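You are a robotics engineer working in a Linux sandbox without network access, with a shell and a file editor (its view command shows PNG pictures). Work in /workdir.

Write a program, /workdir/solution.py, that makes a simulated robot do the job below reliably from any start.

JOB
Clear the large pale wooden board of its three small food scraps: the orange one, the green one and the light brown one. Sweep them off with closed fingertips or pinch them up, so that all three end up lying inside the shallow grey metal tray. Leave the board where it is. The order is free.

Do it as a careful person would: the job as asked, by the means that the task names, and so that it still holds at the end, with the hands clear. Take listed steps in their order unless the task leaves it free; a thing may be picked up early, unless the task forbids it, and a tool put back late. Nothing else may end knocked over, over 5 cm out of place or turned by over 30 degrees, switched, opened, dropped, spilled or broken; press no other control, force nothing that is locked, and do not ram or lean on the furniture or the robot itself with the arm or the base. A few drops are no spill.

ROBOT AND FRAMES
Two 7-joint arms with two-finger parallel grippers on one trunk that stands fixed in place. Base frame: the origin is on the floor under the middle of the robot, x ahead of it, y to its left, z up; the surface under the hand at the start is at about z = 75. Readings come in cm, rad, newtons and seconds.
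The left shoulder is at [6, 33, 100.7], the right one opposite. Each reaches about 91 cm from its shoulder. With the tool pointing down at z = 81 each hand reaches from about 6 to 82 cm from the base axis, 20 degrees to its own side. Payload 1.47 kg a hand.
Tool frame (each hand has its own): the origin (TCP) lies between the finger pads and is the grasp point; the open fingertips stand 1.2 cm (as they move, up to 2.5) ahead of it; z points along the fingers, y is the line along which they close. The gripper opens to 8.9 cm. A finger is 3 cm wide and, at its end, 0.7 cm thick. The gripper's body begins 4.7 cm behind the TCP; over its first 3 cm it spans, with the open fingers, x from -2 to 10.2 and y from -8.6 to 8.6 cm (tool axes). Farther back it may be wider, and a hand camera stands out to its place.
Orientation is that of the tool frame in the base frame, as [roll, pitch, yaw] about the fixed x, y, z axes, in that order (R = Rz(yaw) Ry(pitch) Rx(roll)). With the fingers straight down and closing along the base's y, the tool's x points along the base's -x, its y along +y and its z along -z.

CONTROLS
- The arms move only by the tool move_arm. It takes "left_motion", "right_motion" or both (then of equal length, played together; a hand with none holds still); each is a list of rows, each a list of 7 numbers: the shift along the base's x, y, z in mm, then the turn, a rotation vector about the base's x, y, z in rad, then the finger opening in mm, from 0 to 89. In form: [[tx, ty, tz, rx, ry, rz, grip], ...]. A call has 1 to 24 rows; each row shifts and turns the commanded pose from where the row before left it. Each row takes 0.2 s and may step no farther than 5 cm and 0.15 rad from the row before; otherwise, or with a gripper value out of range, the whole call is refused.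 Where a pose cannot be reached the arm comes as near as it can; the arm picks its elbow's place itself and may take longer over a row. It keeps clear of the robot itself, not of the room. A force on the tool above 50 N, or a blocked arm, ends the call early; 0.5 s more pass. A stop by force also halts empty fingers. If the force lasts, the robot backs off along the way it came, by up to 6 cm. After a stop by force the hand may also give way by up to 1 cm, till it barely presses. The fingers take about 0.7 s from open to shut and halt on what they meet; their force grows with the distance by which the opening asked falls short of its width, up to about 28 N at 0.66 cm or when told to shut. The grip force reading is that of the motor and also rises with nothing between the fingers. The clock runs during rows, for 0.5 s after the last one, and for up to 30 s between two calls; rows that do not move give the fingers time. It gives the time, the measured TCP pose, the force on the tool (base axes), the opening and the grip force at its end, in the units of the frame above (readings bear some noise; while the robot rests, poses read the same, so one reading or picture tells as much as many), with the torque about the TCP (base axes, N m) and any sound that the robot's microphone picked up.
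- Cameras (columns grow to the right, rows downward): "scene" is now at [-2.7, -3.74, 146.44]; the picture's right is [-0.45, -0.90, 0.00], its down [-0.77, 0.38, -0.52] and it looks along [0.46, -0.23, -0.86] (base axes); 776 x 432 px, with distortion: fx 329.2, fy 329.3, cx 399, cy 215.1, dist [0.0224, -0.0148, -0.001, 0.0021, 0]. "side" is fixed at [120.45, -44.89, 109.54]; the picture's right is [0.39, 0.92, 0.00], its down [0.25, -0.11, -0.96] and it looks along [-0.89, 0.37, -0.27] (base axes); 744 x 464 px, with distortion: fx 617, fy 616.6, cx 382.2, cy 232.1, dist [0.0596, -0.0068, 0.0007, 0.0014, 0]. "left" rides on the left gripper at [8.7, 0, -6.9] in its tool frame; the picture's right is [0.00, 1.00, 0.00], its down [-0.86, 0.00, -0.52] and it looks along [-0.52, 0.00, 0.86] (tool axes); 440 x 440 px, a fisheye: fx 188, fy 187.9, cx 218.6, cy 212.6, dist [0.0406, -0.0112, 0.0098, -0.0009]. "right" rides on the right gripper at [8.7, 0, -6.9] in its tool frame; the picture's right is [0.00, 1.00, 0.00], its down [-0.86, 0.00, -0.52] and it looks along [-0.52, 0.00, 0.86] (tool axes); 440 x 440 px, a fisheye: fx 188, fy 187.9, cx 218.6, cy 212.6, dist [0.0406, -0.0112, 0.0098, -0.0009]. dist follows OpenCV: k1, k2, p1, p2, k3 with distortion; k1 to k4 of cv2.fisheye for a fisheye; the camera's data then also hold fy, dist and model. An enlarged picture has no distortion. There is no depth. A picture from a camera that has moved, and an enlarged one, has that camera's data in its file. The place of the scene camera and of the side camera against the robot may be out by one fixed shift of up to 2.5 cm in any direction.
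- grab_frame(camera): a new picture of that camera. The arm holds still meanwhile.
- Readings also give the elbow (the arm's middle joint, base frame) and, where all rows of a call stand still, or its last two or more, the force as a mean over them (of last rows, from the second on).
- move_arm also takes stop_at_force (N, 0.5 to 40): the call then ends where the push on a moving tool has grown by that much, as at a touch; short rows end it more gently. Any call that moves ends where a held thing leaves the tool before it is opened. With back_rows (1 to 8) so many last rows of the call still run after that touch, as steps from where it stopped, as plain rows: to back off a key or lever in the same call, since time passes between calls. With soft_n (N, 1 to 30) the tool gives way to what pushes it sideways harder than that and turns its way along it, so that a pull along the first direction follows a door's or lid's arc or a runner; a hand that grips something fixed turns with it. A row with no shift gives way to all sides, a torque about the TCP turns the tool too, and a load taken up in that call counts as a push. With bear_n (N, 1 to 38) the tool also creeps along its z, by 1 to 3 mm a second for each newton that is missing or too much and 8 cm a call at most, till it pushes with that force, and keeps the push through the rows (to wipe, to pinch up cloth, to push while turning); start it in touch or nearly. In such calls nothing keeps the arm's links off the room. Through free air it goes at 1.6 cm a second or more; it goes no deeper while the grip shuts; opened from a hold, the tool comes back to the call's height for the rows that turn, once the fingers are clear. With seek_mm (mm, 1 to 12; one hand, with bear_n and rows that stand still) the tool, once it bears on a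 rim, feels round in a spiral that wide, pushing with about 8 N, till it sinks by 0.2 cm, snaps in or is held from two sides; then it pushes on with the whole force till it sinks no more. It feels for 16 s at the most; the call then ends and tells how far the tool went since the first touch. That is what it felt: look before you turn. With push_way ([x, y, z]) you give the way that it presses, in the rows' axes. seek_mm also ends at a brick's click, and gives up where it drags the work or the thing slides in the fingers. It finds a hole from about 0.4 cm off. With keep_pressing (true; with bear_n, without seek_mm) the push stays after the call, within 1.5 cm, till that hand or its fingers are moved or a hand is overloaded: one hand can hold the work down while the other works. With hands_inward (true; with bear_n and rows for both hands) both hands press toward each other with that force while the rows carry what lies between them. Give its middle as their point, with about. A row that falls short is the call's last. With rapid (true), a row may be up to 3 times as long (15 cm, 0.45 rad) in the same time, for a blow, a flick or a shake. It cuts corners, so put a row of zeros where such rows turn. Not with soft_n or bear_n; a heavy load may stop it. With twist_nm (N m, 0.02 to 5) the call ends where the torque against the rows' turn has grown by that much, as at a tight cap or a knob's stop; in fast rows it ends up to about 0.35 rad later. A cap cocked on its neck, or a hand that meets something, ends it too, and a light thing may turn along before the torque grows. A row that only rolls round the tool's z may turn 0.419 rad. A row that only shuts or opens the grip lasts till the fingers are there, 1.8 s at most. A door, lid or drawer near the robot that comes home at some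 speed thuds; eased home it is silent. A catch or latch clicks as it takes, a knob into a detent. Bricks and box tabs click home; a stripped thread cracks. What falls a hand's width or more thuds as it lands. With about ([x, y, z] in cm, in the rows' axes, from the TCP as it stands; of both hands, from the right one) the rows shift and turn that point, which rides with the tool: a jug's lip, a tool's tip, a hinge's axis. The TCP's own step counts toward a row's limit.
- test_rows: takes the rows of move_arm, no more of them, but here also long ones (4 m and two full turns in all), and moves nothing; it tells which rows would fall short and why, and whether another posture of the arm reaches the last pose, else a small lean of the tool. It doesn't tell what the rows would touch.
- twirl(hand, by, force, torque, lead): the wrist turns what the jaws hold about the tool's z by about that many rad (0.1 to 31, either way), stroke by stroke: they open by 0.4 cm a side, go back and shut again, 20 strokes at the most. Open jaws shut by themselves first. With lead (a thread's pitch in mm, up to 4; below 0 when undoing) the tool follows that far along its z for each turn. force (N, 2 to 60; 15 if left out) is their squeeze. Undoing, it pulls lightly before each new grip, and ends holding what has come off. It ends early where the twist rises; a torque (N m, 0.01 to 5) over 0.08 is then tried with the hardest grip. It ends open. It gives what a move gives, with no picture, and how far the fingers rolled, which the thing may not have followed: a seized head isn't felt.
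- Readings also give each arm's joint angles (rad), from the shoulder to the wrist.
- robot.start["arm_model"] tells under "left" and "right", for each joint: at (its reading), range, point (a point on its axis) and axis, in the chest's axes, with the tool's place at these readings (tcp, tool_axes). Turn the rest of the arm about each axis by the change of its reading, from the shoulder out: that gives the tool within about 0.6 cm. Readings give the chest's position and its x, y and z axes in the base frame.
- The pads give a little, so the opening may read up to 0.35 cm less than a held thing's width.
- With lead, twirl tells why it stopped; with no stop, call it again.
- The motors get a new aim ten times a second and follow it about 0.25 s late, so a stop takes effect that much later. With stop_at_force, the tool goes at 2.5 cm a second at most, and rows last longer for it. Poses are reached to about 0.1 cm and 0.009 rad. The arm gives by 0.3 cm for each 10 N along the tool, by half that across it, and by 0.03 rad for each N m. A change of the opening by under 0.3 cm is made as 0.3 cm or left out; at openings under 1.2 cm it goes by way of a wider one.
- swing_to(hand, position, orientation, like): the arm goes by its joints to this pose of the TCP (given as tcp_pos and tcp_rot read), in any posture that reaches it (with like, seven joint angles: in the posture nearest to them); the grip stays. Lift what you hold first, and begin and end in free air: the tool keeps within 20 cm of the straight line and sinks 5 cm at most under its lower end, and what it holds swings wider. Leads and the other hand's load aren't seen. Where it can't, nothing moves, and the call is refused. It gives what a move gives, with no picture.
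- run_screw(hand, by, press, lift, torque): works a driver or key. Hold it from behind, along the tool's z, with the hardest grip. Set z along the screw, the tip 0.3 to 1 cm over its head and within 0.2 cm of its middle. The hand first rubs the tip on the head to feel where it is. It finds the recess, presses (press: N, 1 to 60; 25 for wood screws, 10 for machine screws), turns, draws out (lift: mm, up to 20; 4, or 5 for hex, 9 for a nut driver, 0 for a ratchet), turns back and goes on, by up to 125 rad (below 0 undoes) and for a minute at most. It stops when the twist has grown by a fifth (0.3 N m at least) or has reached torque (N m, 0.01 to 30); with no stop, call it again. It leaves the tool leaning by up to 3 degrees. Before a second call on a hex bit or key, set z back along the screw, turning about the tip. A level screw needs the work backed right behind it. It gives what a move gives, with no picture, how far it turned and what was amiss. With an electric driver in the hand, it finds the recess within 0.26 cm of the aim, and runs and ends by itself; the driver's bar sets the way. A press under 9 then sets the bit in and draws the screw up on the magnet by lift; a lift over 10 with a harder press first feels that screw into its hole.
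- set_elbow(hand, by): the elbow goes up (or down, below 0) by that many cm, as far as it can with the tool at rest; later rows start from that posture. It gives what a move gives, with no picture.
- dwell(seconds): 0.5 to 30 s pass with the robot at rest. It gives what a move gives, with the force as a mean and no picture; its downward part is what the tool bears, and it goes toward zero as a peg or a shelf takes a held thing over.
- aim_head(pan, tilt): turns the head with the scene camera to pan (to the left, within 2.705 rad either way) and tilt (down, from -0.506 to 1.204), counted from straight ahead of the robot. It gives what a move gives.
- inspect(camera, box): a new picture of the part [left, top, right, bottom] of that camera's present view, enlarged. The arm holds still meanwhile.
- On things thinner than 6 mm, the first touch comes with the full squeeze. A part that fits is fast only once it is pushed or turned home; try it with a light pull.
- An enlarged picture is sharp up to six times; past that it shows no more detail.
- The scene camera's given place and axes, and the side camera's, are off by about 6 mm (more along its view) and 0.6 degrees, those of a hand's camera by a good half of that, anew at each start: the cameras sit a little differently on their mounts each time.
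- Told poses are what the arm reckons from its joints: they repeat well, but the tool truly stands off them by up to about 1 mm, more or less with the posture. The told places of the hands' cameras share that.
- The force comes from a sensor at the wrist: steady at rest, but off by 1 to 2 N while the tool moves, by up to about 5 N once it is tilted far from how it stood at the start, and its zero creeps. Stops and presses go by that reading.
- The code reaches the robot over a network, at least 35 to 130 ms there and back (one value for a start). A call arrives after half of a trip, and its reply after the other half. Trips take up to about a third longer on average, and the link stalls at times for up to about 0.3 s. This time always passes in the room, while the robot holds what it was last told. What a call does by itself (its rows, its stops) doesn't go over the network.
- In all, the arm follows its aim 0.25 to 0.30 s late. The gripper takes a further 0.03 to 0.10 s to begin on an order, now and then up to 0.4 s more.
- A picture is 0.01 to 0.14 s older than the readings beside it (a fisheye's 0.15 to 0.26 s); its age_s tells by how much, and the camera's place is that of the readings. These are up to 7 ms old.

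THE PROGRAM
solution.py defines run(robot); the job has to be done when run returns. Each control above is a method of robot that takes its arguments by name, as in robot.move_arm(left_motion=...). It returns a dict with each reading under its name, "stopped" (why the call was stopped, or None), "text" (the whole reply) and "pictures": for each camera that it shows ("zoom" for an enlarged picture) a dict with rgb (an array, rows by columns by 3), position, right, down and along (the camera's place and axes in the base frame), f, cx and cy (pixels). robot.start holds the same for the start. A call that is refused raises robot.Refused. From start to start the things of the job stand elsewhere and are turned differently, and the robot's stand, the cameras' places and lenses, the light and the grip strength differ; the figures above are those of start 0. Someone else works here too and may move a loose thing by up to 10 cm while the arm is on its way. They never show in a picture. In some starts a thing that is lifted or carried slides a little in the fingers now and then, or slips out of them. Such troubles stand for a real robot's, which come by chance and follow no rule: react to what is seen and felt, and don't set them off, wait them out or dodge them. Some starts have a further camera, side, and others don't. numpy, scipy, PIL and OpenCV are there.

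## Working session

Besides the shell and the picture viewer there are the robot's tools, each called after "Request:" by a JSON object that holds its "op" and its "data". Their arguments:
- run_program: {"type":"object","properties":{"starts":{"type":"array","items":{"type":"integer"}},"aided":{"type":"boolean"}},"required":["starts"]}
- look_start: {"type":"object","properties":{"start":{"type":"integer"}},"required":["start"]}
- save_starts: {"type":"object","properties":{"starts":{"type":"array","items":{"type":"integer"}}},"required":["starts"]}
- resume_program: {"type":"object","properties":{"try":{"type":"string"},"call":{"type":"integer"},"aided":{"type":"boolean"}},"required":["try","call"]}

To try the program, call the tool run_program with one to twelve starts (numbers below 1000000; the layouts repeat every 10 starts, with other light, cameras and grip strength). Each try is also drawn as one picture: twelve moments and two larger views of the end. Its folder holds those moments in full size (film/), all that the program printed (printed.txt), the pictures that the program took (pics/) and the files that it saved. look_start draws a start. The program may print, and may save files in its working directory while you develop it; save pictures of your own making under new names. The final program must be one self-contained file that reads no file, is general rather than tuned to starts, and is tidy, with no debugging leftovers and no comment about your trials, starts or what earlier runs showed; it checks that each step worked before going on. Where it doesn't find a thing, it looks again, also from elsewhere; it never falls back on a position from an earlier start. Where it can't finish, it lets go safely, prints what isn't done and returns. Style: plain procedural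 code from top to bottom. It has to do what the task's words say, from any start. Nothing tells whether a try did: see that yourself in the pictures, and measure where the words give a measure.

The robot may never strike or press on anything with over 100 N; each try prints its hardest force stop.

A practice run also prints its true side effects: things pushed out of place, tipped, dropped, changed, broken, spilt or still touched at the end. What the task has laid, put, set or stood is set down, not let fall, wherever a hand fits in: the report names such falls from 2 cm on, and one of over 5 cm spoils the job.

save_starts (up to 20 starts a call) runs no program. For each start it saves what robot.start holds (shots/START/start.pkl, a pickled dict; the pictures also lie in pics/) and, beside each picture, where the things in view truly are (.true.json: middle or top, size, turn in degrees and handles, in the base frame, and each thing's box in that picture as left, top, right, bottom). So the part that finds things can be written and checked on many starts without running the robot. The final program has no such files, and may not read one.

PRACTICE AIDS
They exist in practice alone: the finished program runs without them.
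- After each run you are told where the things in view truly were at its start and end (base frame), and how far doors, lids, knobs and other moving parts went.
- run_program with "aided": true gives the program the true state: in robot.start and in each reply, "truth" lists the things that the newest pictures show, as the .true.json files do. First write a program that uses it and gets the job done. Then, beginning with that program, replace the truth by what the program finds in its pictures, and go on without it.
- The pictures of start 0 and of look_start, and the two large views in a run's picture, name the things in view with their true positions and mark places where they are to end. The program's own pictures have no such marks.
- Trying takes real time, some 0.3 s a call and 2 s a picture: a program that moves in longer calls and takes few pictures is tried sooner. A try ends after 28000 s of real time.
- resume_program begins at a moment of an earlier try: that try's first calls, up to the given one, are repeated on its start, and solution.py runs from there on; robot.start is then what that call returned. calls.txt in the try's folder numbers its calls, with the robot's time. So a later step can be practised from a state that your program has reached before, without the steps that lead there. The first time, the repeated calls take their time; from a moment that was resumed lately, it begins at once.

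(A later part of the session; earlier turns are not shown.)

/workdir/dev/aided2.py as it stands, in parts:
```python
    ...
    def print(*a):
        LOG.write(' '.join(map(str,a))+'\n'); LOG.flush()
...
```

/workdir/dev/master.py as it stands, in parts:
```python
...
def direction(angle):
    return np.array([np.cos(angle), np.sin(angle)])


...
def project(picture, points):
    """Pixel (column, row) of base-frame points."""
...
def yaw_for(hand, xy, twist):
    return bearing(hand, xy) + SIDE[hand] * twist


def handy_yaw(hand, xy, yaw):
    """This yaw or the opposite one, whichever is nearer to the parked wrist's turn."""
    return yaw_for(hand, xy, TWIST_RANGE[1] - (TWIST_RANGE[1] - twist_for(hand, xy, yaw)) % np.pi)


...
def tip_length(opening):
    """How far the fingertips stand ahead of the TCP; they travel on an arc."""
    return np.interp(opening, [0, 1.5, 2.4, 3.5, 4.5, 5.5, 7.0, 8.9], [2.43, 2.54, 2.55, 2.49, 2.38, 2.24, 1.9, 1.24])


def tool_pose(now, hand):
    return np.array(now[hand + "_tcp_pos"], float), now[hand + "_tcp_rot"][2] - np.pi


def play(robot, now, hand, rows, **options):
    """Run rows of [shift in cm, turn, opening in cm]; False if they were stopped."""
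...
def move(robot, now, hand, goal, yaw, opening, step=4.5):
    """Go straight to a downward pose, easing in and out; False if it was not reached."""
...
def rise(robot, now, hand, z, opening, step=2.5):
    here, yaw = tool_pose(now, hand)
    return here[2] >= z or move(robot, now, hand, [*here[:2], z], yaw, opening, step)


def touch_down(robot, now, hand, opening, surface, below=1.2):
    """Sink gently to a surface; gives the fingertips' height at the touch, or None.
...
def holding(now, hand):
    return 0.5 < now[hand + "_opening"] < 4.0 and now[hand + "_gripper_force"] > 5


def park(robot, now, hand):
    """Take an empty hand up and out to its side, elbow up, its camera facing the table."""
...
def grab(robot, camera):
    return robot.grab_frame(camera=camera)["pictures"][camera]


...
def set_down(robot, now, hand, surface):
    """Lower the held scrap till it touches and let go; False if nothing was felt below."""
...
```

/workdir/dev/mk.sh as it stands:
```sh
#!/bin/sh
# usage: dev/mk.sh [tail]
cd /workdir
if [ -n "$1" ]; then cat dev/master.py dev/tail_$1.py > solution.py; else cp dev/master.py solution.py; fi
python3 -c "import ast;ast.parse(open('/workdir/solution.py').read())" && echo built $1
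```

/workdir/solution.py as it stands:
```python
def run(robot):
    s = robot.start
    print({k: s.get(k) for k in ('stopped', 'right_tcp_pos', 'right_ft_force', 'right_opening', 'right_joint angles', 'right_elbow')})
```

Request:
{"op": "resume_program", "data": {"try": "018_start274", "call": 93}}

```text
start 274: the program ran to its end; ended at 156 s after 0 calls; force stops 0; side effects: none; picture: runs/020_start274/film.png
truly, at the start (base frame, cm): orange peel scrap middle [42.5, 20.5, 78.8], turned 90.0 degrees; cookie sheet middle [42.6, -26.2, 76.0], turned 9.0 degrees; potato scrap middle [47.7, 11.6, 78.7], turned 91.0 degrees; lime scrap middle [54.4, 23.4, 78.7], turned 90.0 degrees; spare shelf board middle [52.5, 15.5, 76.5], turned -180.0 degrees; orange middle [65.3, -22.5, 78.8]; apple middle [70.0, -15.3, 78.8], turned 90.0 degrees; fruit bowl middle [70.0, -20.0, 78.6], turned 90.0 degrees; apple middle [74.1, -22.3, 78.8], turned -170.0 degrees; water bill envelope middle [47.0, 53.0, 75.2], turned 96.0 degrees; calculator TOTAL key middle [69.3, 39.7, 76.8], slid to -0.0 (shut 0.0, open 0.2)
truly, at the end (base frame, cm): orange peel scrap middle [48.3, -7.2, 75.8], turned 73.0 degrees; cookie sheet middle [42.3, -27.6, 76.0], turned 6.0 degrees; potato scrap middle [41.1, -18.5, 76.1], turned 26.0 degrees; lime scrap middle [39.6, -25.1, 76.1], turned -26.0 degrees; orange middle [65.3, -22.5, 78.8]; apple middle [70.0, -15.3, 78.8], turned 90.0 degrees; spare shelf board middle [52.5, 15.5, 76.5], turned -180.0 degrees; fruit bowl middle [70.0, -20.0, 78.6], turned 90.0 degrees; apple middle [74.1, -22.3, 78.8], turned -170.0 degrees; water bill envelope middle [47.0, 53.0, 75.2], turned 96.0 degrees; junk mail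 envelope middle [48.0, 67.0, 76.0], turned 94.0 degrees; junk mail envelope middle [48.0, 67.0, 75.6], turned 91.0 degrees; junk mail envelope middle [48.0, 67.0, 75.2], turned 88.0 degrees; calculator 00 key middle [69.3, 46.1, 76.8], slid to -0.0 (shut 0.0, open 0.2); calculator TIMES key middle [69.3, 42.9, 76.8], slid to -0.0 (shut 0.0, open 0.2); calculator 0 key middle [69.3, 49.3, 76.8], slid to -0.0 (shut 0.0, open 0.2)
truly, parts that move: calculator TOTAL key slides from 0 (shut) to 2 (open) mm: -0 at the start, -0 to -0 on the way, -0 at the end; calculator 00 key slides from 0 (shut) to 2 (open) mm: -0 at the start, -0 to -0 on the way, -0 at the end; calculator TIMES key slides from 0 (shut) to 2 (open) mm: -0 at the start, -0 to -0 on the way, -0 at the end; calculator 0 key slides from 0 (shut) to 2 (open) mm: -0 at the start, -0 to -0 on the way, -0 at the end; calculator 2 key slides from 0 (shut) to 2 (open) mm: -0 at the start, -0 to -0 on the way, -0 at the end; calculator 3 key slides from 0 (shut) to 2 (open) mm: -0 at the start, -0 to -0 on the way, -0 at the end; calculator 1 key slides from 0 (shut) to 2 (open) mm: -0 at the start, -0 to -0 on the way, -0 at the end; calculator PLUS key slides from 0 (shut) to 2 (open) mm: -0 at the start, -0 to -0 on the way, -0 at the end
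{'stopped': "stopped in row 11 (right hand): the force on the tool changed by as much as was asked; the commanded pose now lies on the row's line, as far along as the tool got", 'right_tcp_pos': [48.57, -7.77, 77.29], 'right_ft_force': [-0.3, 0.1, 0.2], 'right_opening': 5.16, 'right_joint angles': [0.147, 0.426, 0.389, 2.135, -0.262, 0.632, 2.288], 'right_elbow': [22.09, -28.6, 125.4]}
```

Request:
{"op": "resume_program", "data": {"try": "018_start274", "call": 76}}

```text
start 274: the program ran to its end; ended at 122 s after 0 calls; force stops 1, the hardest at 50 N; side effects: none; picture: runs/021_start274/film.png
truly, at the start (base frame, cm): orange peel scrap middle [42.5, 20.5, 78.8], turned 90.0 degrees; cookie sheet middle [42.6, -26.2, 76.0], turned 9.0 degrees; potato scrap middle [47.7, 11.6, 78.7], turned 91.0 degrees; lime scrap middle [54.4, 23.4, 78.7], turned 90.0 degrees; spare shelf board middle [52.5, 15.5, 76.5], turned -180.0 degrees; orange middle [65.3, -22.5, 78.8]; apple middle [70.0, -15.3, 78.8], turned 90.0 degrees; fruit bowl middle [70.0, -20.0, 78.6], turned 90.0 degrees; apple middle [74.1, -22.3, 78.8], turned -170.0 degrees; water bill envelope middle [47.0, 53.0, 75.2], turned 96.0 degrees; calculator TOTAL key middle [69.3, 39.7, 76.8], slid to -0.0 (shut 0.0, open 0.2)
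truly, at the end (base frame, cm): orange peel scrap middle [47.8, -7.1, 77.1], turned 89.0 degrees; cookie sheet middle [42.6, -26.2, 76.0], turned 9.0 degrees; potato scrap middle [41.0, -17.2, 76.1], turned 28.0 degrees; lime scrap middle [39.8, -23.8, 76.1], turned -23.0 degrees; orange middle [65.3, -22.5, 78.8]; apple middle [70.0, -15.3, 78.8], turned 90.0 degrees; spare shelf board middle [52.5, 15.5, 76.5], turned -180.0 degrees; fruit bowl middle [70.0, -20.0, 78.6], turned 90.0 degrees; apple middle [74.1, -22.3, 78.8], turned -170.0 degrees; water bill envelope middle [47.0, 53.0, 75.2], turned 96.0 degrees; junk mail envelope middle [48.0, 67.0, 76.0], turned 94.0 degrees; junk mail envelope middle [48.0, 67.0, 75.6], turned 91.0 degrees; junk mail envelope middle [48.0, 67.0, 75.2], turned 88.0 degrees; calculator 00 key middle [69.3, 46.1, 76.8], slid to -0.0 (shut 0.0, open 0.2); calculator TIMES key middle [69.3, 42.9, 76.8], slid to -0.0 (shut 0.0, open 0.2); calculator 0 key middle [69.3, 49.3, 76.8], slid to -0.0 (shut 0.0, open 0.2)
truly, parts that move: calculator TOTAL key slides from 0 (shut) to 2 (open) mm: -0 at the start, -0 to -0 on the way, -0 at the end; calculator 00 key slides from 0 (shut) to 2 (open) mm: -0 at the start, -0 to -0 on the way, -0 at the end; calculator TIMES key slides from 0 (shut) to 2 (open) mm: -0 at the start, -0 to -0 on the way, -0 at the end; calculator 0 key slides from 0 (shut) to 2 (open) mm: -0 at the start, -0 to -0 on the way, -0 at the end; calculator 2 key slides from 0 (shut) to 2 (open) mm: -0 at the start, -0 to -0 on the way, -0 at the end; calculator 3 key slides from 0 (shut) to 2 (open) mm: -0 at the start, -0 to -0 on the way, -0 at the end; calculator 1 key slides from 0 (shut) to 2 (open) mm: -0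 at the start, -0 to -0 on the way, -0 at the end; calculator PLUS key slides from 0 (shut) to 2 (open) mm: -0 at the start, -0 to -0 on the way, -0 at the end
{'stopped': None, 'right_tcp_pos': [47.82, -7.17, 82.9], 'right_ft_force': [-0.2, -0.2, -0.2], 'right_opening': 4.88, 'right_joint angles': [0.22, 0.283, 0.344, 2.129, -0.14, 0.756, 2.15], 'right_elbow': [18.19, -28.5, 127.5]}
```

```bash
cd /workdir && cat > dev/tail_land.py <<'E'


def run(robot):
    now = dict(robot.start); hand = 'right'
    top, yaw = tool_pose(now, hand); op = now['right_opening']
    print(top, yaw, op)
    for rate in (0.45, 0.18):
        for dy in (0, 0.3, -0.3, 0.6, -0.6, 0.15, -0.15):
            move(robot, now, hand, [top[0], top[1] + dy, 81.6], yaw, op)
            play(robot, now, hand, [[0, 0, -rate, 0, 0, 0, op]] * int(3.9 / rate), stop_at_force=2.5)
            st = now['stopped'] or ''
            print(rate, dy, round(now['right_tcp_pos'][2] - tip_length(op), 2), now['right_ft_force'], st[:20] if 'as much as was asked' in st else st)
            rise(robot, now, hand, 81.6, op)
E
dev/mk.sh land
```

```text
built land
```

Request:
{"op": "resume_program", "data": {"try": "018_start274", "call": 59}}

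```text
start 274: the program ran to its end; ended at 169 s after 42 calls; force stops 1, the hardest at 50 N; side effects: none; picture: runs/022_start274/film.png
truly, at the start (base frame, cm): orange peel scrap middle [42.5, 20.5, 78.8], turned 90.0 degrees; cookie sheet middle [42.6, -26.2, 76.0], turned 9.0 degrees; potato scrap middle [47.7, 11.6, 78.7], turned 91.0 degrees; lime scrap middle [54.4, 23.4, 78.7], turned 90.0 degrees; spare shelf board middle [52.5, 15.5, 76.5], turned -180.0 degrees; orange middle [65.3, -22.5, 78.8]; apple middle [70.0, -15.3, 78.8], turned 90.0 degrees; fruit bowl middle [70.0, -20.0, 78.6], turned 90.0 degrees; apple middle [74.1, -22.3, 78.8], turned -170.0 degrees; water bill envelope middle [47.0, 53.0, 75.2], turned 96.0 degrees; calculator TOTAL key middle [69.3, 39.7, 76.8], slid to -0.0 (shut 0.0, open 0.2)
truly, at the end (base frame, cm): orange peel scrap middle [47.8, -7.1, 77.1], turned 89.0 degrees; cookie sheet middle [42.6, -26.2, 76.0], turned 9.0 degrees; potato scrap middle [41.0, -17.2, 76.1], turned 28.0 degrees; lime scrap middle [39.8, -23.8, 76.1], turned -23.0 degrees; orange middle [65.3, -22.5, 78.8]; apple middle [70.0, -15.3, 78.8], turned 90.0 degrees; spare shelf board middle [52.5, 15.5, 76.5], turned -180.0 degrees; fruit bowl middle [70.0, -20.0, 78.6], turned 90.0 degrees; apple middle [74.1, -22.3, 78.8], turned -170.0 degrees; water bill envelope middle [47.0, 53.0, 75.2], turned 96.0 degrees; junk mail envelope middle [48.0, 67.0, 76.0], turned 94.0 degrees; junk mail envelope middle [48.0, 67.0, 75.6], turned 91.0 degrees; junk mail envelope middle [48.0, 67.0, 75.2], turned 88.0 degrees; calculator 00 key middle [69.3, 46.1, 76.8], slid to -0.0 (shut 0.0, open 0.2); calculator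 TIMES key middle [69.3, 42.9, 76.8], slid to -0.0 (shut 0.0, open 0.2); calculator 0 key middle [69.3, 49.3, 76.8], slid to -0.0 (shut 0.0, open 0.2)
truly, parts that move: calculator TOTAL key slides from 0 (shut) to 2 (open) mm: -0 at the start, -0 to -0 on the way, -0 at the end; calculator 00 key slides from 0 (shut) to 2 (open) mm: -0 at the start, -0 to -0 on the way, -0 at the end; calculator TIMES key slides from 0 (shut) to 2 (open) mm: -0 at the start, -0 to -0 on the way, -0 at the end; calculator 0 key slides from 0 (shut) to 2 (open) mm: -0 at the start, -0 to -0 on the way, -0 at the end; calculator 2 key slides from 0 (shut) to 2 (open) mm: -0 at the start, -0 to -0 on the way, -0 at the end; calculator 3 key slides from 0 (shut) to 2 (open) mm: -0 at the start, -0 to -0 on the way, -0 at the end; calculator 1 key slides from 0 (shut) to 2 (open) mm: -0 at the start, -0 to -0 on the way, -0 at the end; calculator PLUS key slides from 0 (shut) to 2 (open) mm: -0 at the start, -0 to -0 on the way, -0 at the end
[47.91 -7.3  84.91] -4.625592653589793 4.88
0.45 0 76.97 [-0.5, -0.3, 1.0] stopped in row 7 (ri
0.45 0.3 77.96 [-0.1, -0.5, 0.8] stopped in row 5 (ri
0.45 -0.3 76.99 [-0.1, -0.2, 0.6] stopped in row 7 (ri
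0.45 0.6 78.0 [0.2, -0.3, 0.6] stopped in row 5 (ri
0.45 -0.6 76.97 [-0.2, -0.5, 0.6] stopped in row 7 (ri
0.45 0.15 77.98 [-0.5, -0.8, 0.9] stopped in row 5 (ri
0.45 -0.15 77.02 [-0.5, -0.4, 0.7] stopped in row 7 (ri
0.18 0 76.97 [-0.4, -0.2, 0.3] stopped in row 15 (r
0.18 0.3 77.99 [-0.5, 0.0, 0.3] stopped in row 9 (ri
0.18 -0.3 76.99 [-0.5, 0.1, 0.6] stopped in row 15 (r
0.18 0.6 77.97 [-0.3, 0.2, 0.5] stopped in row 9 (ri
0.18 -0.6 76.97 [-0.2, -0.3, 0.6] stopped in row 15 (r
0.18 0.15 77.97 [-0.4, -0.3, 0.5] stopped in row 10 (r
0.18 -0.15 76.98 [-0.3, -0.2, 0.3] stopped in row 15 (r
```

```bash
cd /workdir && cat > solution.py <<'E'
def run(robot):
    s = robot.start
    print({k: s.get(k) for k in ('stopped', 'left_tcp_pos', 'left_ft_force', 'left_opening')})
E
cat runs/022_start274/calls.txt | head -3; cat runs/022_start274/calls.txt | wc -l; grep -ri "force" runs/018_start274/printed.txt | head
```

```text
1 6.5 s swing_to
2 13.2 s swing_to
3 14.5 s aim_head
101
```

Request:
{"op": "resume_program", "data": {"try": "018_start274", "call": 32}}

```text
start 274: the program ran to its end; ended at 56 s after 0 calls; force stops 1, the hardest at 50 N; side effects: none; picture: runs/023_start274/film.png
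truly, at the start (base frame, cm): orange peel scrap middle [42.5, 20.5, 78.8], turned 90.0 degrees; cookie sheet middle [42.6, -26.2, 76.0], turned 9.0 degrees; potato scrap middle [47.7, 11.6, 78.7], turned 91.0 degrees; lime scrap middle [54.4, 23.4, 78.7], turned 90.0 degrees; spare shelf board middle [52.5, 15.5, 76.5], turned -180.0 degrees; orange middle [65.3, -22.5, 78.8]; apple middle [70.0, -15.3, 78.8], turned 90.0 degrees; fruit bowl middle [70.0, -20.0, 78.6], turned 90.0 degrees; apple middle [74.1, -22.3, 78.8], turned -170.0 degrees; water bill envelope middle [47.0, 53.0, 75.2], turned 96.0 degrees; calculator TOTAL key middle [69.3, 39.7, 76.8], slid to -0.0 (shut 0.0, open 0.2)
truly, at the end (base frame, cm): orange peel scrap middle [47.8, -7.1, 77.1], turned 89.0 degrees; cookie sheet middle [42.6, -26.2, 76.0], turned 9.0 degrees; potato scrap middle [41.0, -17.2, 76.1], turned 28.0 degrees; lime scrap middle [54.4, 23.4, 78.7], turned 90.0 degrees; orange middle [65.3, -22.5, 78.8]; apple middle [70.0, -15.3, 78.8], turned 90.0 degrees; spare shelf board middle [52.5, 15.5, 76.5], turned -180.0 degrees; fruit bowl middle [70.0, -20.0, 78.6], turned 90.0 degrees; apple middle [74.1, -22.3, 78.8], turned -170.0 degrees
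truly, parts that move: calculator TOTAL key slides from 0 (shut) to 2 (open) mm: -0 at the start, -0 to -0 on the way, -0 at the end; calculator 00 key slides from 0 (shut) to 2 (open) mm: -0 at the start, -0 to -0 on the way, -0 at the end; calculator TIMES key slides from 0 (shut) to 2 (open) mm: -0 at the start, -0 to -0 on the way, -0 at the end; calculator 0 key slides from 0 (shut) to 2 (open) mm: -0 at the start, -0 to -0 on the way, -0 at the end; calculator 2 key slides from 0 (shut) to 2 (open) mm: -0 at the start, -0 to -0 on the way, -0 at the end; calculator 3 key slides from 0 (shut) to 2 (open) mm: -0 at the start, -0 to -0 on the way, -0 at the end; calculator 1 key slides from 0 (shut) to 2 (open) mm: -0 at the start, -0 to -0 on the way, -0 at the end; calculator PLUS key slides from 0 (shut) to 2 (open) mm: -0 at the start, -0 to -0 on the way, -0 at the end
{'stopped': None, 'left_tcp_pos': [48.32, -7.02, 90.04], 'left_ft_force': [0.0, -0.3, 0.0], 'left_opening': 4.04}
```

```bash
cd /workdir && cat > solution.py <<'E'
def run(robot):
    print(robot.start['text'][:900])
E
```

```text
(no output)
```

Request:
{"op": "resume_program", "data": {"try": "018_start274", "call": 28}}

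```text
start 274: the program ran to its end; ended at 48 s after 0 calls; force stops 1, the hardest at 50 N; side effects: scrap is still touched; picture: runs/024_start274/film.png
truly, at the start (base frame, cm): orange peel scrap middle [42.5, 20.5, 78.8], turned 90.0 degrees; cookie sheet middle [42.6, -26.2, 76.0], turned 9.0 degrees; potato scrap middle [47.7, 11.6, 78.7], turned 91.0 degrees; lime scrap middle [54.4, 23.4, 78.7], turned 90.0 degrees; spare shelf board middle [52.5, 15.5, 76.5], turned -180.0 degrees; orange middle [65.3, -22.5, 78.8]; apple middle [70.0, -15.3, 78.8], turned 90.0 degrees; fruit bowl middle [70.0, -20.0, 78.6], turned 90.0 degrees; apple middle [74.1, -22.3, 78.8], turned -170.0 degrees; water bill envelope middle [47.0, 53.0, 75.2], turned 96.0 degrees; calculator TOTAL key middle [69.3, 39.7, 76.8], slid to -0.0 (shut 0.0, open 0.2)
truly, at the end (base frame, cm): orange peel scrap middle [42.1, 20.7, 79.0], turned 85.0 degrees; cookie sheet middle [42.6, -26.2, 76.0], turned 9.0 degrees; potato scrap middle [41.0, -17.2, 76.1], turned 28.0 degrees; lime scrap middle [54.4, 23.4, 78.7], turned 90.0 degrees; spare shelf board middle [52.5, 15.5, 76.5], turned -180.0 degrees; calculator TOTAL key middle [69.3, 39.7, 76.8], slid to -0.0 (shut 0.0, open 0.2); water bill envelope middle [47.0, 53.0, 75.2], turned 96.0 degrees; calculator TIMES key middle [69.3, 42.9, 76.8], slid to -0.0 (shut 0.0, open 0.2); calculator PLUS key middle [72.0, 39.7, 76.8], slid to -0.0 (shut 0.0, open 0.2); calculator MINUS key middle [74.7, 39.7, 76.8], slid to -0.0 (shut 0.0, open 0.2); calculator 2 key middle [72.0, 46.1, 76.8], slid to -0.0 (shut 0.0, open 0.2); calculator CLEAR key middle [77.4, 39.7, 76.8], slid to -0.0 (shut 0.0, open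 0.2); calculator 5 key middle [74.7, 46.1, 76.8], slid to -0.0 (shut 0.0, open 0.2); calculator 9 key middle [77.4, 42.9, 76.8], slid to -0.0 (shut 0.0, open 0.2); desk calculator middle [76.0, 44.5, 76.2], turned -90.0 degrees; calculator 4 key middle [74.7, 49.3, 76.8], slid to -0.0 (shut 0.0, open 0.2)
truly, parts that move: calculator TOTAL key slides from 0 (shut) to 2 (open) mm: -0 at the start, -0 to -0 on the way, -0 at the end; calculator 00 key slides from 0 (shut) to 2 (open) mm: -0 at the start, -0 to -0 on the way, -0 at the end; calculator TIMES key slides from 0 (shut) to 2 (open) mm: -0 at the start, -0 to -0 on the way, -0 at the end; calculator 0 key slides from 0 (shut) to 2 (open) mm: -0 at the start, -0 to -0 on the way, -0 at the end; calculator 2 key slides from 0 (shut) to 2 (open) mm: -0 at the start, -0 to -0 on the way, -0 at the end; calculator 3 key slides from 0 (shut) to 2 (open) mm: -0 at the start, -0 to -0 on the way, -0 at the end; calculator 1 key slides from 0 (shut) to 2 (open) mm: -0 at the start, -0 to -0 on the way, -0 at the end; calculator PLUS key slides from 0 (shut) to 2 (open) mm: -0 at the start, -0 to -0 on the way, -0 at the end
time_s: 47.8
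left_tcp_pos: [42.58, 20.78, 81.4]
left_tcp_rot: [-3.136, 0.0, 1.134]
left_ft_force: [0.1, 0.3, -0.3]
left_moment: [-0.03, 0.01, 0.0]
left_opening: 1.72
left_gripper_force: 27.7
left_joint angles: [0.065, 0.002, 0.258, 2.538, -0.002, 0.606, 1.459]
left_elbow: [11.0, 31.29, 129.99]
right_tcp_pos: [42.03, -45.98, 107.95]
right_tcp_rot: [3.14, 0.0, -2.855]
right_ft_force: [0.1, -0.1, -0.1]
right_moment: [0.02, 0.01, 0.0]
right_opening: 8.88
right_gripper_force: 0.2
right_joint angles: [-0.372, -0.323, 0.019, 2.046, 0.009, 1.421, 2.501]
right_elbow: [1.99, -31.3, 130.2]
left joints allow a turn about the tool's z of: [4.363, -1.571]
chest position: [0.0, 0.02, 100.7]
chest axes: [[1.0, 0.0, 0.0], [0.0, 1.0, 0.0], [0.0, 0.0, 1.0]]
head pan, tilt: [0.0, 0.977]
stops so far: 1, the hardest at 50 N
```

```bash
cd /workdir && cat > solution.py <<'E'
def run(robot):
    print(robot.start['stopped']); print(robot.start['text'][780:2000])
E
cat runs/024_start274/printed.txt | tail -3
```

```text
chest axes: [[1.0, 0.0, 0.0], [0.0, 1.0, 0.0], [0.0, 0.0, 1.0]]
head pan, tilt: [0.0, 0.977]
stops so far: 1, the hardest at 50 N
```

Request:
{"op": "resume_program", "data": {"try": "018_start274", "call": 28}}

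```text
start 274: the program ran to its end; ended at 48 s after 0 calls; force stops 0; side effects: scrap is still touched; picture: runs/025_start274/film.png
truly, at the start (base frame, cm): orange peel scrap middle [42.5, 20.5, 78.8], turned 90.0 degrees; cookie sheet middle [42.6, -26.2, 76.0], turned 9.0 degrees; potato scrap middle [47.7, 11.6, 78.7], turned 91.0 degrees; lime scrap middle [54.4, 23.4, 78.7], turned 90.0 degrees; spare shelf board middle [52.5, 15.5, 76.5], turned -180.0 degrees; orange middle [65.3, -22.5, 78.8]; apple middle [70.0, -15.3, 78.8], turned 90.0 degrees; fruit bowl middle [70.0, -20.0, 78.6], turned 90.0 degrees; apple middle [74.1, -22.3, 78.8], turned -170.0 degrees; water bill envelope middle [47.0, 53.0, 75.2], turned 96.0 degrees; calculator TOTAL key middle [69.3, 39.7, 76.8], slid to -0.0 (shut 0.0, open 0.2)
truly, at the end (base frame, cm): orange peel scrap middle [42.1, 20.7, 79.0], turned 85.0 degrees; cookie sheet middle [42.6, -26.2, 76.0], turned 9.0 degrees; potato scrap middle [41.0, -17.2, 76.1], turned 28.0 degrees; lime scrap middle [54.4, 23.4, 78.7], turned 90.0 degrees; spare shelf board middle [52.5, 15.5, 76.5], turned -180.0 degrees; water bill envelope middle [47.0, 53.0, 75.2], turned 96.0 degrees; calculator 2 key middle [72.0, 46.1, 76.8], slid to -0.0 (shut 0.0, open 0.2); calculator 5 key middle [74.7, 46.1, 76.8], slid to -0.0 (shut 0.0, open 0.2); desk calculator middle [76.0, 44.5, 76.2], turned -90.0 degrees; calculator 4 key middle [74.7, 49.3, 76.8], slid to -0.0 (shut 0.0, open 0.2); calculator 8 key middle [77.4, 46.1, 76.8], slid to -0.0 (shut 0.0, open 0.2); orange middle [65.3, -22.5, 78.8]
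truly, parts that move: calculator TOTAL key slides from 0 (shut) to 2 (open) mm: -0 at the start, -0 to -0 on the way, -0 at the end; calculator 2 key slides from 0 (shut) to 2 (open) mm: -0 at the start, -0 to -0 on the way, -0 at the end; calculator 5 key slides from 0 (shut) to 2 (open) mm: -0 at the start, -0 to -0 on the way, -0 at the end; calculator 1 key slides from 0 (shut) to 2 (open) mm: -0 at the start, -0 to -0 on the way, -0 at the end; calculator 4 key slides from 0 (shut) to 2 (open) mm: -0 at the start, -0 to -0 on the way, -0 at the end; calculator 8 key slides from 0 (shut) to 2 (open) mm: -0 at the start, -0 to -0 on the way, -0 at the end
None
ops so far: 1, the hardest at 50 N
```

```bash
cd /workdir && cat > solution.py <<'E'
def run(robot):
    s = robot.start
    print({k: s.get(k) for k in ('stopped', 'left_tcp_pos', 'left_ft_force', 'left_opening', 'left_gripper_force')}, s['text'][-60:])
E
```

```text
(no output)
```

Request:
{"op": "resume_program", "data": {"try": "018_start274", "call": 27}}

```text
start 274: the program ran to its end; ended at 47 s after 0 calls; force stops 1, the hardest at 50 N; side effects: scrap is still touched; picture: runs/026_start274/film.png
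truly, at the start (base frame, cm): orange peel scrap middle [42.5, 20.5, 78.8], turned 90.0 degrees; cookie sheet middle [42.6, -26.2, 76.0], turned 9.0 degrees; potato scrap middle [47.7, 11.6, 78.7], turned 91.0 degrees; lime scrap middle [54.4, 23.4, 78.7], turned 90.0 degrees; spare shelf board middle [52.5, 15.5, 76.5], turned -180.0 degrees; orange middle [65.3, -22.5, 78.8]; apple middle [70.0, -15.3, 78.8], turned 90.0 degrees; fruit bowl middle [70.0, -20.0, 78.6], turned 90.0 degrees; apple middle [74.1, -22.3, 78.8], turned -170.0 degrees; water bill envelope middle [47.0, 53.0, 75.2], turned 96.0 degrees; calculator TOTAL key middle [69.3, 39.7, 76.8], slid to -0.0 (shut 0.0, open 0.2)
truly, at the end (base frame, cm): orange peel scrap middle [42.3, 20.7, 78.8], turned 85.0 degrees; cookie sheet middle [42.6, -26.2, 76.0], turned 9.0 degrees; potato scrap middle [41.0, -17.2, 76.1], turned 28.0 degrees; lime scrap middle [54.4, 23.4, 78.7], turned 90.0 degrees; spare shelf board middle [52.5, 15.5, 76.5], turned -180.0 degrees; calculator TOTAL key middle [69.3, 39.7, 76.8], slid to -0.0 (shut 0.0, open 0.2); water bill envelope middle [47.0, 53.0, 75.2], turned 96.0 degrees; calculator TIMES key middle [69.3, 42.9, 76.8], slid to -0.0 (shut 0.0, open 0.2); calculator PLUS key middle [72.0, 39.7, 76.8], slid to -0.0 (shut 0.0, open 0.2); calculator MINUS key middle [74.7, 39.7, 76.8], slid to -0.0 (shut 0.0, open 0.2); calculator 2 key middle [72.0, 46.1, 76.8], slid to -0.0 (shut 0.0, open 0.2); calculator CLEAR key middle [77.4, 39.7, 76.8], slid to -0.0 (shut 0.0, open 0.2); calculator 5 key middle [74.7, 46.1, 76.8], slid to -0.0 (shut 0.0, open 0.2); calculator 1 key middle [72.0, 49.3, 76.8], slid to -0.0 (shut 0.0, open 0.2); calculator 9 key middle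 [77.4, 42.9, 76.8], slid to -0.0 (shut 0.0, open 0.2); desk calculator middle [76.0, 44.5, 76.2], turned -90.0 degrees
truly, parts that move: calculator TOTAL key slides from 0 (shut) to 2 (open) mm: -0 at the start, -0 to -0 on the way, -0 at the end; calculator 00 key slides from 0 (shut) to 2 (open) mm: -0 at the start, -0 to -0 on the way, -0 at the end; calculator TIMES key slides from 0 (shut) to 2 (open) mm: -0 at the start, -0 to -0 on the way, -0 at the end; calculator 0 key slides from 0 (shut) to 2 (open) mm: -0 at the start, -0 to -0 on the way, -0 at the end; calculator 2 key slides from 0 (shut) to 2 (open) mm: -0 at the start, -0 to -0 on the way, -0 at the end; calculator 3 key slides from 0 (shut) to 2 (open) mm: -0 at the start, -0 to -0 on the way, -0 at the end; calculator 1 key slides from 0 (shut) to 2 (open) mm: -0 at the start, -0 to -0 on the way, -0 at the end; calculator PLUS key slides from 0 (shut) to 2 (open) mm: -0 at the start, -0 to -0 on the way, -0 at the end
{'stopped': 'stopped in row 3 (left hand): the force on the tool passed its limit at 50 N (the readings are from after the stop); the commanded pose is now the measured one', 'left_tcp_pos': [42.69, 20.78, 81.05], 'left_ft_force': [-2.4, 0.6, 7.9], 'left_opening': 1.84, 'left_gripper_force': 27.7}  after the stop); the commanded pose is now the measured one
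```

```bash
cd /workdir && cat > dev/tail_close.py <<'E'


def run(robot):
    now = dict(robot.start); hand = 'left'
    def show(tag):
        t = [x for x in now.get('truth', []) if 'peel' in x['name']]
        print(tag, round(now['time_s'], 1), now['left_tcp_pos'], now['left_ft_force'], now['left_opening'], now['left_gripper_force'], (now['stopped'] or '')[:75], t and (t[0]['centre'], t[0]['tilt']))
    for k in range(4):
        opening = now['left_opening']
        show('start')
        give = tip_length(2.4) - tip_length(opening) + 0.12
        rows = [[0, 0, give, 0, 0, 0, opening], [0, 0, 0, 0, 0, 0, opening]]
        rows += [[0, 0, 0.01, 0, 0, 0, o] for o in np.arange(opening - 0.4, 1.2, -0.4)] + [[0, 0, 0, 0, 0, 0, 0]]
        play(robot, now, hand, rows); show('shut')
        rise(robot, now, hand, 81.85, 0, step=0.8); show('up')
        touch_down(robot, now, hand, 0, 78.0)
        play(robot, now, hand, [[0, 0, 0.05, 0, 0, 0, 5.2]] + [[0, 0, 0, 0, 0, 0, 5.2]] * 3)
        rise(robot, now, hand, 82, 5.2)
        touch_down(robot, now, hand, 5.2, 78.0)
E
dev/mk.sh close
```

```text
built close
```

Request:
{"op": "resume_program", "data": {"try": "018_start274", "call": 26, "aided": true}}

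```text
start 274: the program ran to its end; ended at 102 s after 30 calls; force stops 0; side effects: spare shelf is still touched; picture: runs/027_start274/film.png
truly, at the start (base frame, cm): orange peel scrap middle [42.5, 20.5, 78.8], turned 90.0 degrees; cookie sheet middle [42.6, -26.2, 76.0], turned 9.0 degrees; potato scrap middle [47.7, 11.6, 78.7], turned 91.0 degrees; lime scrap middle [54.4, 23.4, 78.7], turned 90.0 degrees; spare shelf board middle [52.5, 15.5, 76.5], turned -180.0 degrees; orange middle [65.3, -22.5, 78.8]; apple middle [70.0, -15.3, 78.8], turned 90.0 degrees; fruit bowl middle [70.0, -20.0, 78.6], turned 90.0 degrees; apple middle [74.1, -22.3, 78.8], turned -170.0 degrees; water bill envelope middle [47.0, 53.0, 75.2], turned 96.0 degrees; calculator TOTAL key middle [69.3, 39.7, 76.8], slid to -0.0 (shut 0.0, open 0.2)
truly, at the end (base frame, cm): orange peel scrap middle [42.6, 21.3, 78.8], turned 68.0 degrees; cookie sheet middle [42.6, -26.2, 76.0], turned 9.0 degrees; potato scrap middle [41.0, -17.2, 76.1], turned 28.0 degrees; lime scrap middle [54.4, 23.4, 78.7], turned 90.0 degrees; spare shelf board middle [52.5, 15.5, 76.5], turned -180.0 degrees; calculator TOTAL key middle [69.3, 39.7, 76.8], slid to -0.0 (shut 0.0, open 0.2); water bill envelope middle [47.0, 53.0, 75.2], turned 96.0 degrees; calculator TIMES key middle [69.3, 42.9, 76.8], slid to -0.0 (shut 0.0, open 0.2); calculator PLUS key middle [72.0, 39.7, 76.8], slid to -0.0 (shut 0.0, open 0.2); calculator 3 key middle [72.0, 42.9, 76.8], slid to -0.0 (shut 0.0, open 0.2); calculator MINUS key middle [74.7, 39.7, 76.8], slid to -0.0 (shut 0.0, open 0.2); calculator 2 key middle [72.0, 46.1, 76.8], slid to -0.0 (shut 0.0, open 0.2); calculator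 CLEAR key middle [77.4, 39.7, 76.8], slid to -0.0 (shut 0.0, open 0.2); calculator 5 key middle [74.7, 46.1, 76.8], slid to -0.0 (shut 0.0, open 0.2); calculator 1 key middle [72.0, 49.3, 76.8], slid to -0.0 (shut 0.0, open 0.2); calculator 9 key middle [77.4, 42.9, 76.8], slid to -0.0 (shut 0.0, open 0.2)
truly, parts that move: calculator TOTAL key slides from 0 (shut) to 2 (open) mm: -0 at the start, -0 to -0 on the way, -0 at the end; calculator 00 key slides from 0 (shut) to 2 (open) mm: -0 at the start, -0 to -0 on the way, -0 at the end; calculator TIMES key slides from 0 (shut) to 2 (open) mm: -0 at the start, -0 to -0 on the way, -0 at the end; calculator 0 key slides from 0 (shut) to 2 (open) mm: -0 at the start, -0 to -0 on the way, -0 at the end; calculator 2 key slides from 0 (shut) to 2 (open) mm: -0 at the start, -0 to -0 on the way, -0 at the end; calculator 3 key slides from 0 (shut) to 2 (open) mm: -0 at the start, -0 to -0 on the way, -0 at the end; calculator 1 key slides from 0 (shut) to 2 (open) mm: -0 at the start, -0 to -0 on the way, -0 at the end; calculator PLUS key slides from 0 (shut) to 2 (open) mm: -0 at the start, -0 to -0 on the way, -0 at the end
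start 45.0 [42.61, 20.83, 80.29] [-0.4, -0.1, 0.4] 5.0 0.1 stopped in row 17 (left hand): the force on the tool changed by as much as  ([42.5, 20.5, 78.8], 5)
shut 48.5 [42.59, 20.83, 80.72] [-0.1, -0.1, -0.2] 2.12 25.4  ([42.4, 20.6, 78.8], 5)
up 49.9 [42.59, 20.84, 81.84] [-0.1, -0.1, -0.4] 2.12 25.7  ([42.4, 20.7, 79.9], 5)
start 59.2 [42.67, 20.78, 80.25] [-0.2, 0.1, 0.7] 5.16 0.1 stopped in row 13 (left hand): the force on the tool changed by as much as  ([42.6, 21.1, 78.8], 5)
shut 62.8 [42.64, 20.78, 80.83] [-0.7, 0.1, 2.6] 2.04 27.8  ([42.5, 21.2, 78.8], 2)
up 64.7 [42.64, 20.84, 81.72] [0.0, 0.1, -0.3] 1.72 25.2  ([42.5, 21.4, 79.3], 16)
start 74.2 [42.66, 20.78, 80.25] [-0.3, 0.3, 0.5] 5.24 0.0 stopped in row 12 (left hand): the force on the tool changed by as much as  ([42.6, 21.2, 78.8], 5)
shut 77.7 [42.65, 20.8, 80.69] [-0.1, 0.1, -0.3] 2.16 24.8  ([42.7, 21.2, 78.8], 4)
up 79.1 [42.61, 20.81, 81.91] [0.0, -0.2, -0.3] 2.16 24.9  ([42.7, 21.2, 80.0], 4)
start 87.4 [42.59, 20.82, 80.29] [-0.3, 0.3, 0.6] 5.16 0.3 stopped in row 12 (left hand): the force on the tool changed by as much as  ([42.7, 21.1, 78.8], 5)
shut 90.8 [42.67, 20.77, 81.02] [-0.5, 0.7, 5.8] 1.88 28.4  ([42.6, 21.2, 78.8], 8)
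up 92.8 [42.56, 20.83, 81.66] [-0.1, -0.2, 1.2] 1.36 26.6  ([42.3, 21.2, 78.9], 14)
```

```bash
cd /workdir && cat > dev/tail_shape.py <<'E'


def run(robot):
    now = dict(robot.start)
    for h in ('right', 'left'): park(robot, now, h)
    T = {t['name']: np.array(t['centre']) for t in robot.start['truth'] if 'scrap' in t['name']}
    rows = []
    for name, c in T.items():
        ims = []
        v = grab(robot, 'side')
        uv = project(v, c); r = 22
        ims.append(robot.inspect(camera='side', box=[int(uv[0]-r), int(uv[1]-r), int(uv[0]+r), int(uv[1]+r)])['pictures']['zoom']['rgb'])
        for tw, back in ((5.6, 5), (4.8, 5), (4.0, 5), (3.2, 5), (4.8, -8.7)):
            yaw = yaw_for('left', c, tw)
            move(robot, now, 'left', [*(c[:2] - back * direction(yaw)), 83.0], yaw, 8.9)
            v = grab(robot, 'left'); uv = project(v, c); r = 32 if back > 0 else 45
            ims.append(robot.inspect(camera='left', box=[int(uv[0]-r), int(uv[1]-r), int(uv[0]+r), int(uv[1]+r)])['pictures']['zoom']['rgb'])
            print(name, round(yaw, 2))
        rows.append(np.hstack([cv2.resize(i, (240, 240), interpolation=cv2.INTER_AREA) for i in ims]))
    cv2.imwrite('shape.png', np.vstack(rows)[..., ::-1])
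E
dev/mk.sh shape
```

```text
built shape
```

Request:
{"op": "run_program", "data": {"starts": [0], "aided": true}}

```text
start 0: the program ran to its end; ended at 53 s after 54 calls; force stops 0; side effects: none; picture: runs/028_start0/film.png
truly, at the start (base frame, cm): orange peel scrap middle [47.5, 15.5, 78.8], turned 90.0 degrees; cookie sheet middle [47.9, -31.0, 76.0], turned -10.0 degrees; potato scrap middle [52.7, 6.6, 78.7], turned 91.0 degrees; lime scrap middle [59.4, 18.4, 78.7], turned 90.0 degrees; orange middle [70.3, -27.5, 78.8]; apple middle [75.0, -20.3, 78.8], turned 90.0 degrees; fruit bowl middle [75.0, -25.0, 78.6], turned 90.0 degrees; apple middle [79.1, -27.3, 78.8], turned -170.0 degrees; spare shelf board middle [57.5, 10.5, 76.5], turned -180.0 degrees; water bill envelope middle [52.0, 48.0, 75.2], turned 96.0 degrees
truly, at the end (base frame, cm): orange peel scrap middle [47.5, 15.5, 78.8], turned 90.0 degrees; cookie sheet middle [47.9, -31.0, 76.0], turned -10.0 degrees; potato scrap middle [52.7, 6.6, 78.7], turned 91.0 degrees; lime scrap middle [59.4, 18.4, 78.7], turned 90.0 degrees; spare shelf board middle [57.5, 10.5, 76.5], turned -180.0 degrees; calculator TOTAL key middle [74.3, 34.7, 76.8], slid to -0.0 (shut 0.0, open 0.2); calculator PLUS key middle [77.0, 34.7, 76.8], slid to -0.0 (shut 0.0, open 0.2); calculator TIMES key middle [74.3, 37.9, 76.8], slid to -0.0 (shut 0.0, open 0.2); calculator MINUS key middle [79.7, 34.7, 76.8], slid to -0.0 (shut 0.0, open 0.2); calculator 3 key middle [77.0, 37.9, 76.8], slid to -0.0 (shut 0.0, open 0.2); apple middle [75.0, -20.3, 78.8], turned 90.0 degrees; calculator CLEAR key middle [82.4, 34.7, 76.8], slid to -0.0 (shut 0.0, open 0.2); calculator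 00 key middle [74.3, 41.1, 76.8], slid to -0.0 (shut 0.0, open 0.2); calculator 6 key middle [79.7, 37.9, 76.8], slid to -0.0 (shut 0.0, open 0.2); calculator 2 key middle [77.0, 41.1, 76.8], slid to -0.0 (shut 0.0, open 0.2); calculator 9 key middle [82.4, 37.9, 76.8], slid to -0.0 (shut 0.0, open 0.2)
truly, parts that move: calculator 0 key slides from 0 (shut) to 2 (open) mm: -0 at the start, -0 to -0 on the way, -0 at the end; calculator TOTAL key slides from 0 (shut) to 2 (open) mm: -0 at the start, -0 to -0 on the way, -0 at the end; calculator TIMES key slides from 0 (shut) to 2 (open) mm: -0 at the start, -0 to -0 on the way, -0 at the end; calculator PLUS key slides from 0 (shut) to 2 (open) mm: -0 at the start, -0 to -0 on the way, -0 at the end; calculator 00 key slides from 0 (shut) to 2 (open) mm: -0 at the start, -0 to -0 on the way, -0 at the end; calculator 3 key slides from 0 (shut) to 2 (open) mm: -0 at the start, -0 to -0 on the way, -0 at the end; calculator MINUS key slides from 0 (shut) to 2 (open) mm: -0 at the start, -0 to -0 on the way, -0 at the end; calculator 2 key slides from 0 (shut) to 2 (open) mm: -0 at the start, -0 to -0 on the way, -0 at the end
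orange peel scrap 5.2
orange peel scrap 4.4
orange peel scrap 3.6
orange peel scrap 2.8
orange peel scrap 4.4
potato scrap 5.09
potato scrap 4.29
potato scrap 3.49
potato scrap 2.69
potato scrap 4.29
lime scrap 5.33
lime scrap 4.53
lime scrap 3.73
lime scrap 2.93
lime scrap 4.53
```

View /workdir/runs/028_start0/shape.png

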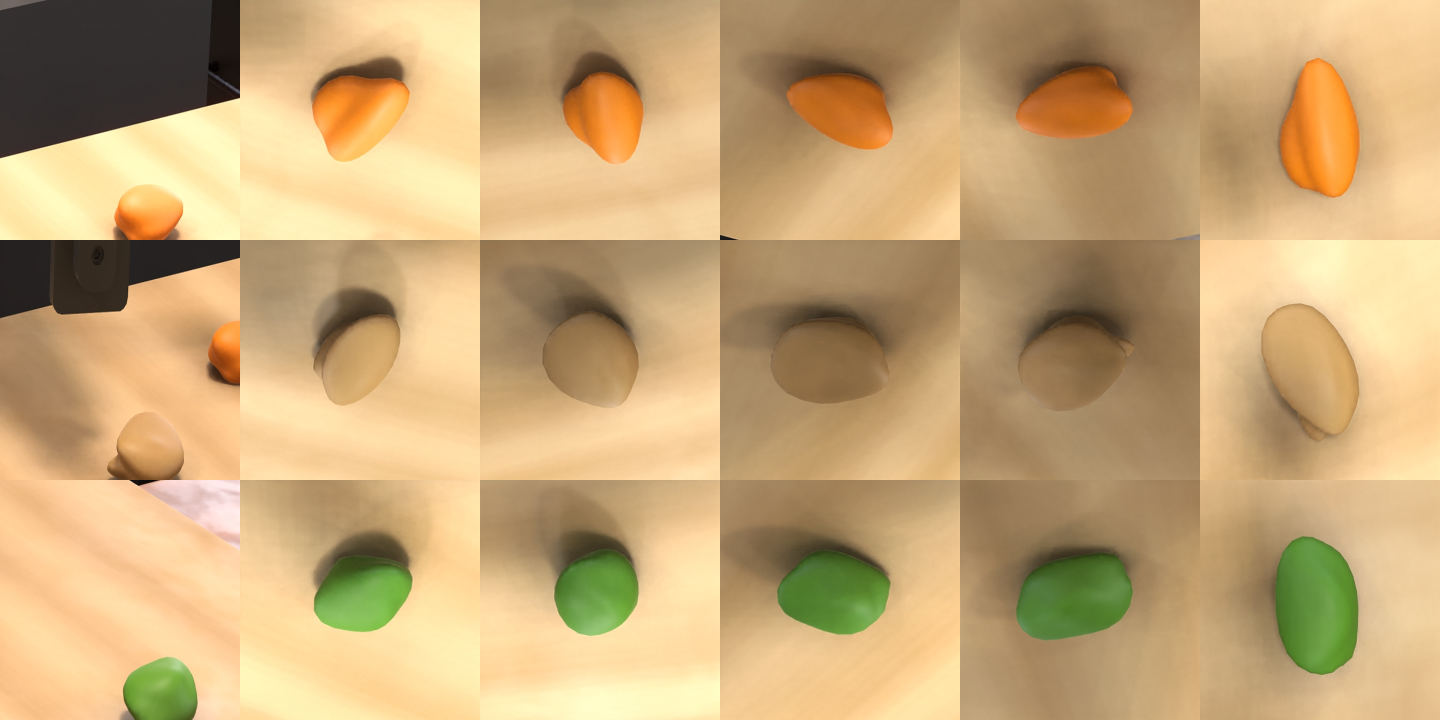

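```bash
cd /workdir && cat > dev/tail_grip.py <<'E'


def run(robot):
    now = dict(robot.start); hand = 'left'
    for h in ('right', 'left'): park(robot, now, h)
    last = {}
    def truth():
        for x in now.get('truth') or robot.start['truth']:
            last[x['name']] = x
        return last['orange peel scrap']
    for x in robot.start['truth']: last[x['name']] = x
    home = np.array(last['orange peel scrap']['centre'][:2])
    out = open('grip.txt', 'w')
    rng = np.random.default_rng(1)
    cases = [(c, d) for d in (0, 20, -20, 40, -40, 90) for c in (0.12, 0.0)] * 2
    for k in rng.permutation(len(cases)):
        clear, dy = cases[k]
        t = truth(); xy = np.array(t['centre'][:2]); tilt = t['tilt']
        yaw = handy_yaw(hand, xy, np.radians(t['yaw'] + dy))
        opening = 5.2 if abs(dy) < 30 else 6.0
        move(robot, now, hand, [*xy, 83.0], yaw, opening)
        touch_down(robot, now, hand, opening, 78.0)
        z0 = now['left_tcp_pos'][2]
        give = tip_length(2.4) - tip_length(opening) + clear
        rows = [[0, 0, give, 0, 0, 0, opening], [0, 0, 0, 0, 0, 0, opening]]
        rows += [[0, 0, 0.002, 0, 0, 0, o] for o in np.arange(opening - 0.6, 1.2, -0.6)] + [[0, 0, 0, 0, 0, 0, 0]]
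        play(robot, now, hand, rows)
        a = (now['left_opening'], now['left_ft_force'][2], now['left_tcp_pos'][2] - z0 - give, bool(now['stopped']), now['left_gripper_force'])
        zs = now['left_tcp_pos'][2] - truth()['centre'][2]
        rise(robot, now, hand, 81.85, 0, step=0.8)
        move(robot, now, hand, [*(home + [0, -6]), 81.85], yaw, 0, step=2.5)
        move(robot, now, hand, [*home, 81.85], yaw, 0, step=2.5)
        t2 = truth()
        print('clear %.2f dyaw %3d tilt %3d | shut %.2f fz %.1f up %.2f stop %d F %.0f | carried %.2f slip %.2f tilt %d' % (
            clear, dy, tilt, *a, now['left_opening'], now['left_tcp_pos'][2] - t2['centre'][2] - zs, t2['tilt']), file=out, flush=True)
        if holding(now, hand):
            set_down(robot, now, hand, 78.0)
        else:
            rise(robot, now, hand, 85, 5)
E
dev/mk.sh grip
```

```text
built grip
```

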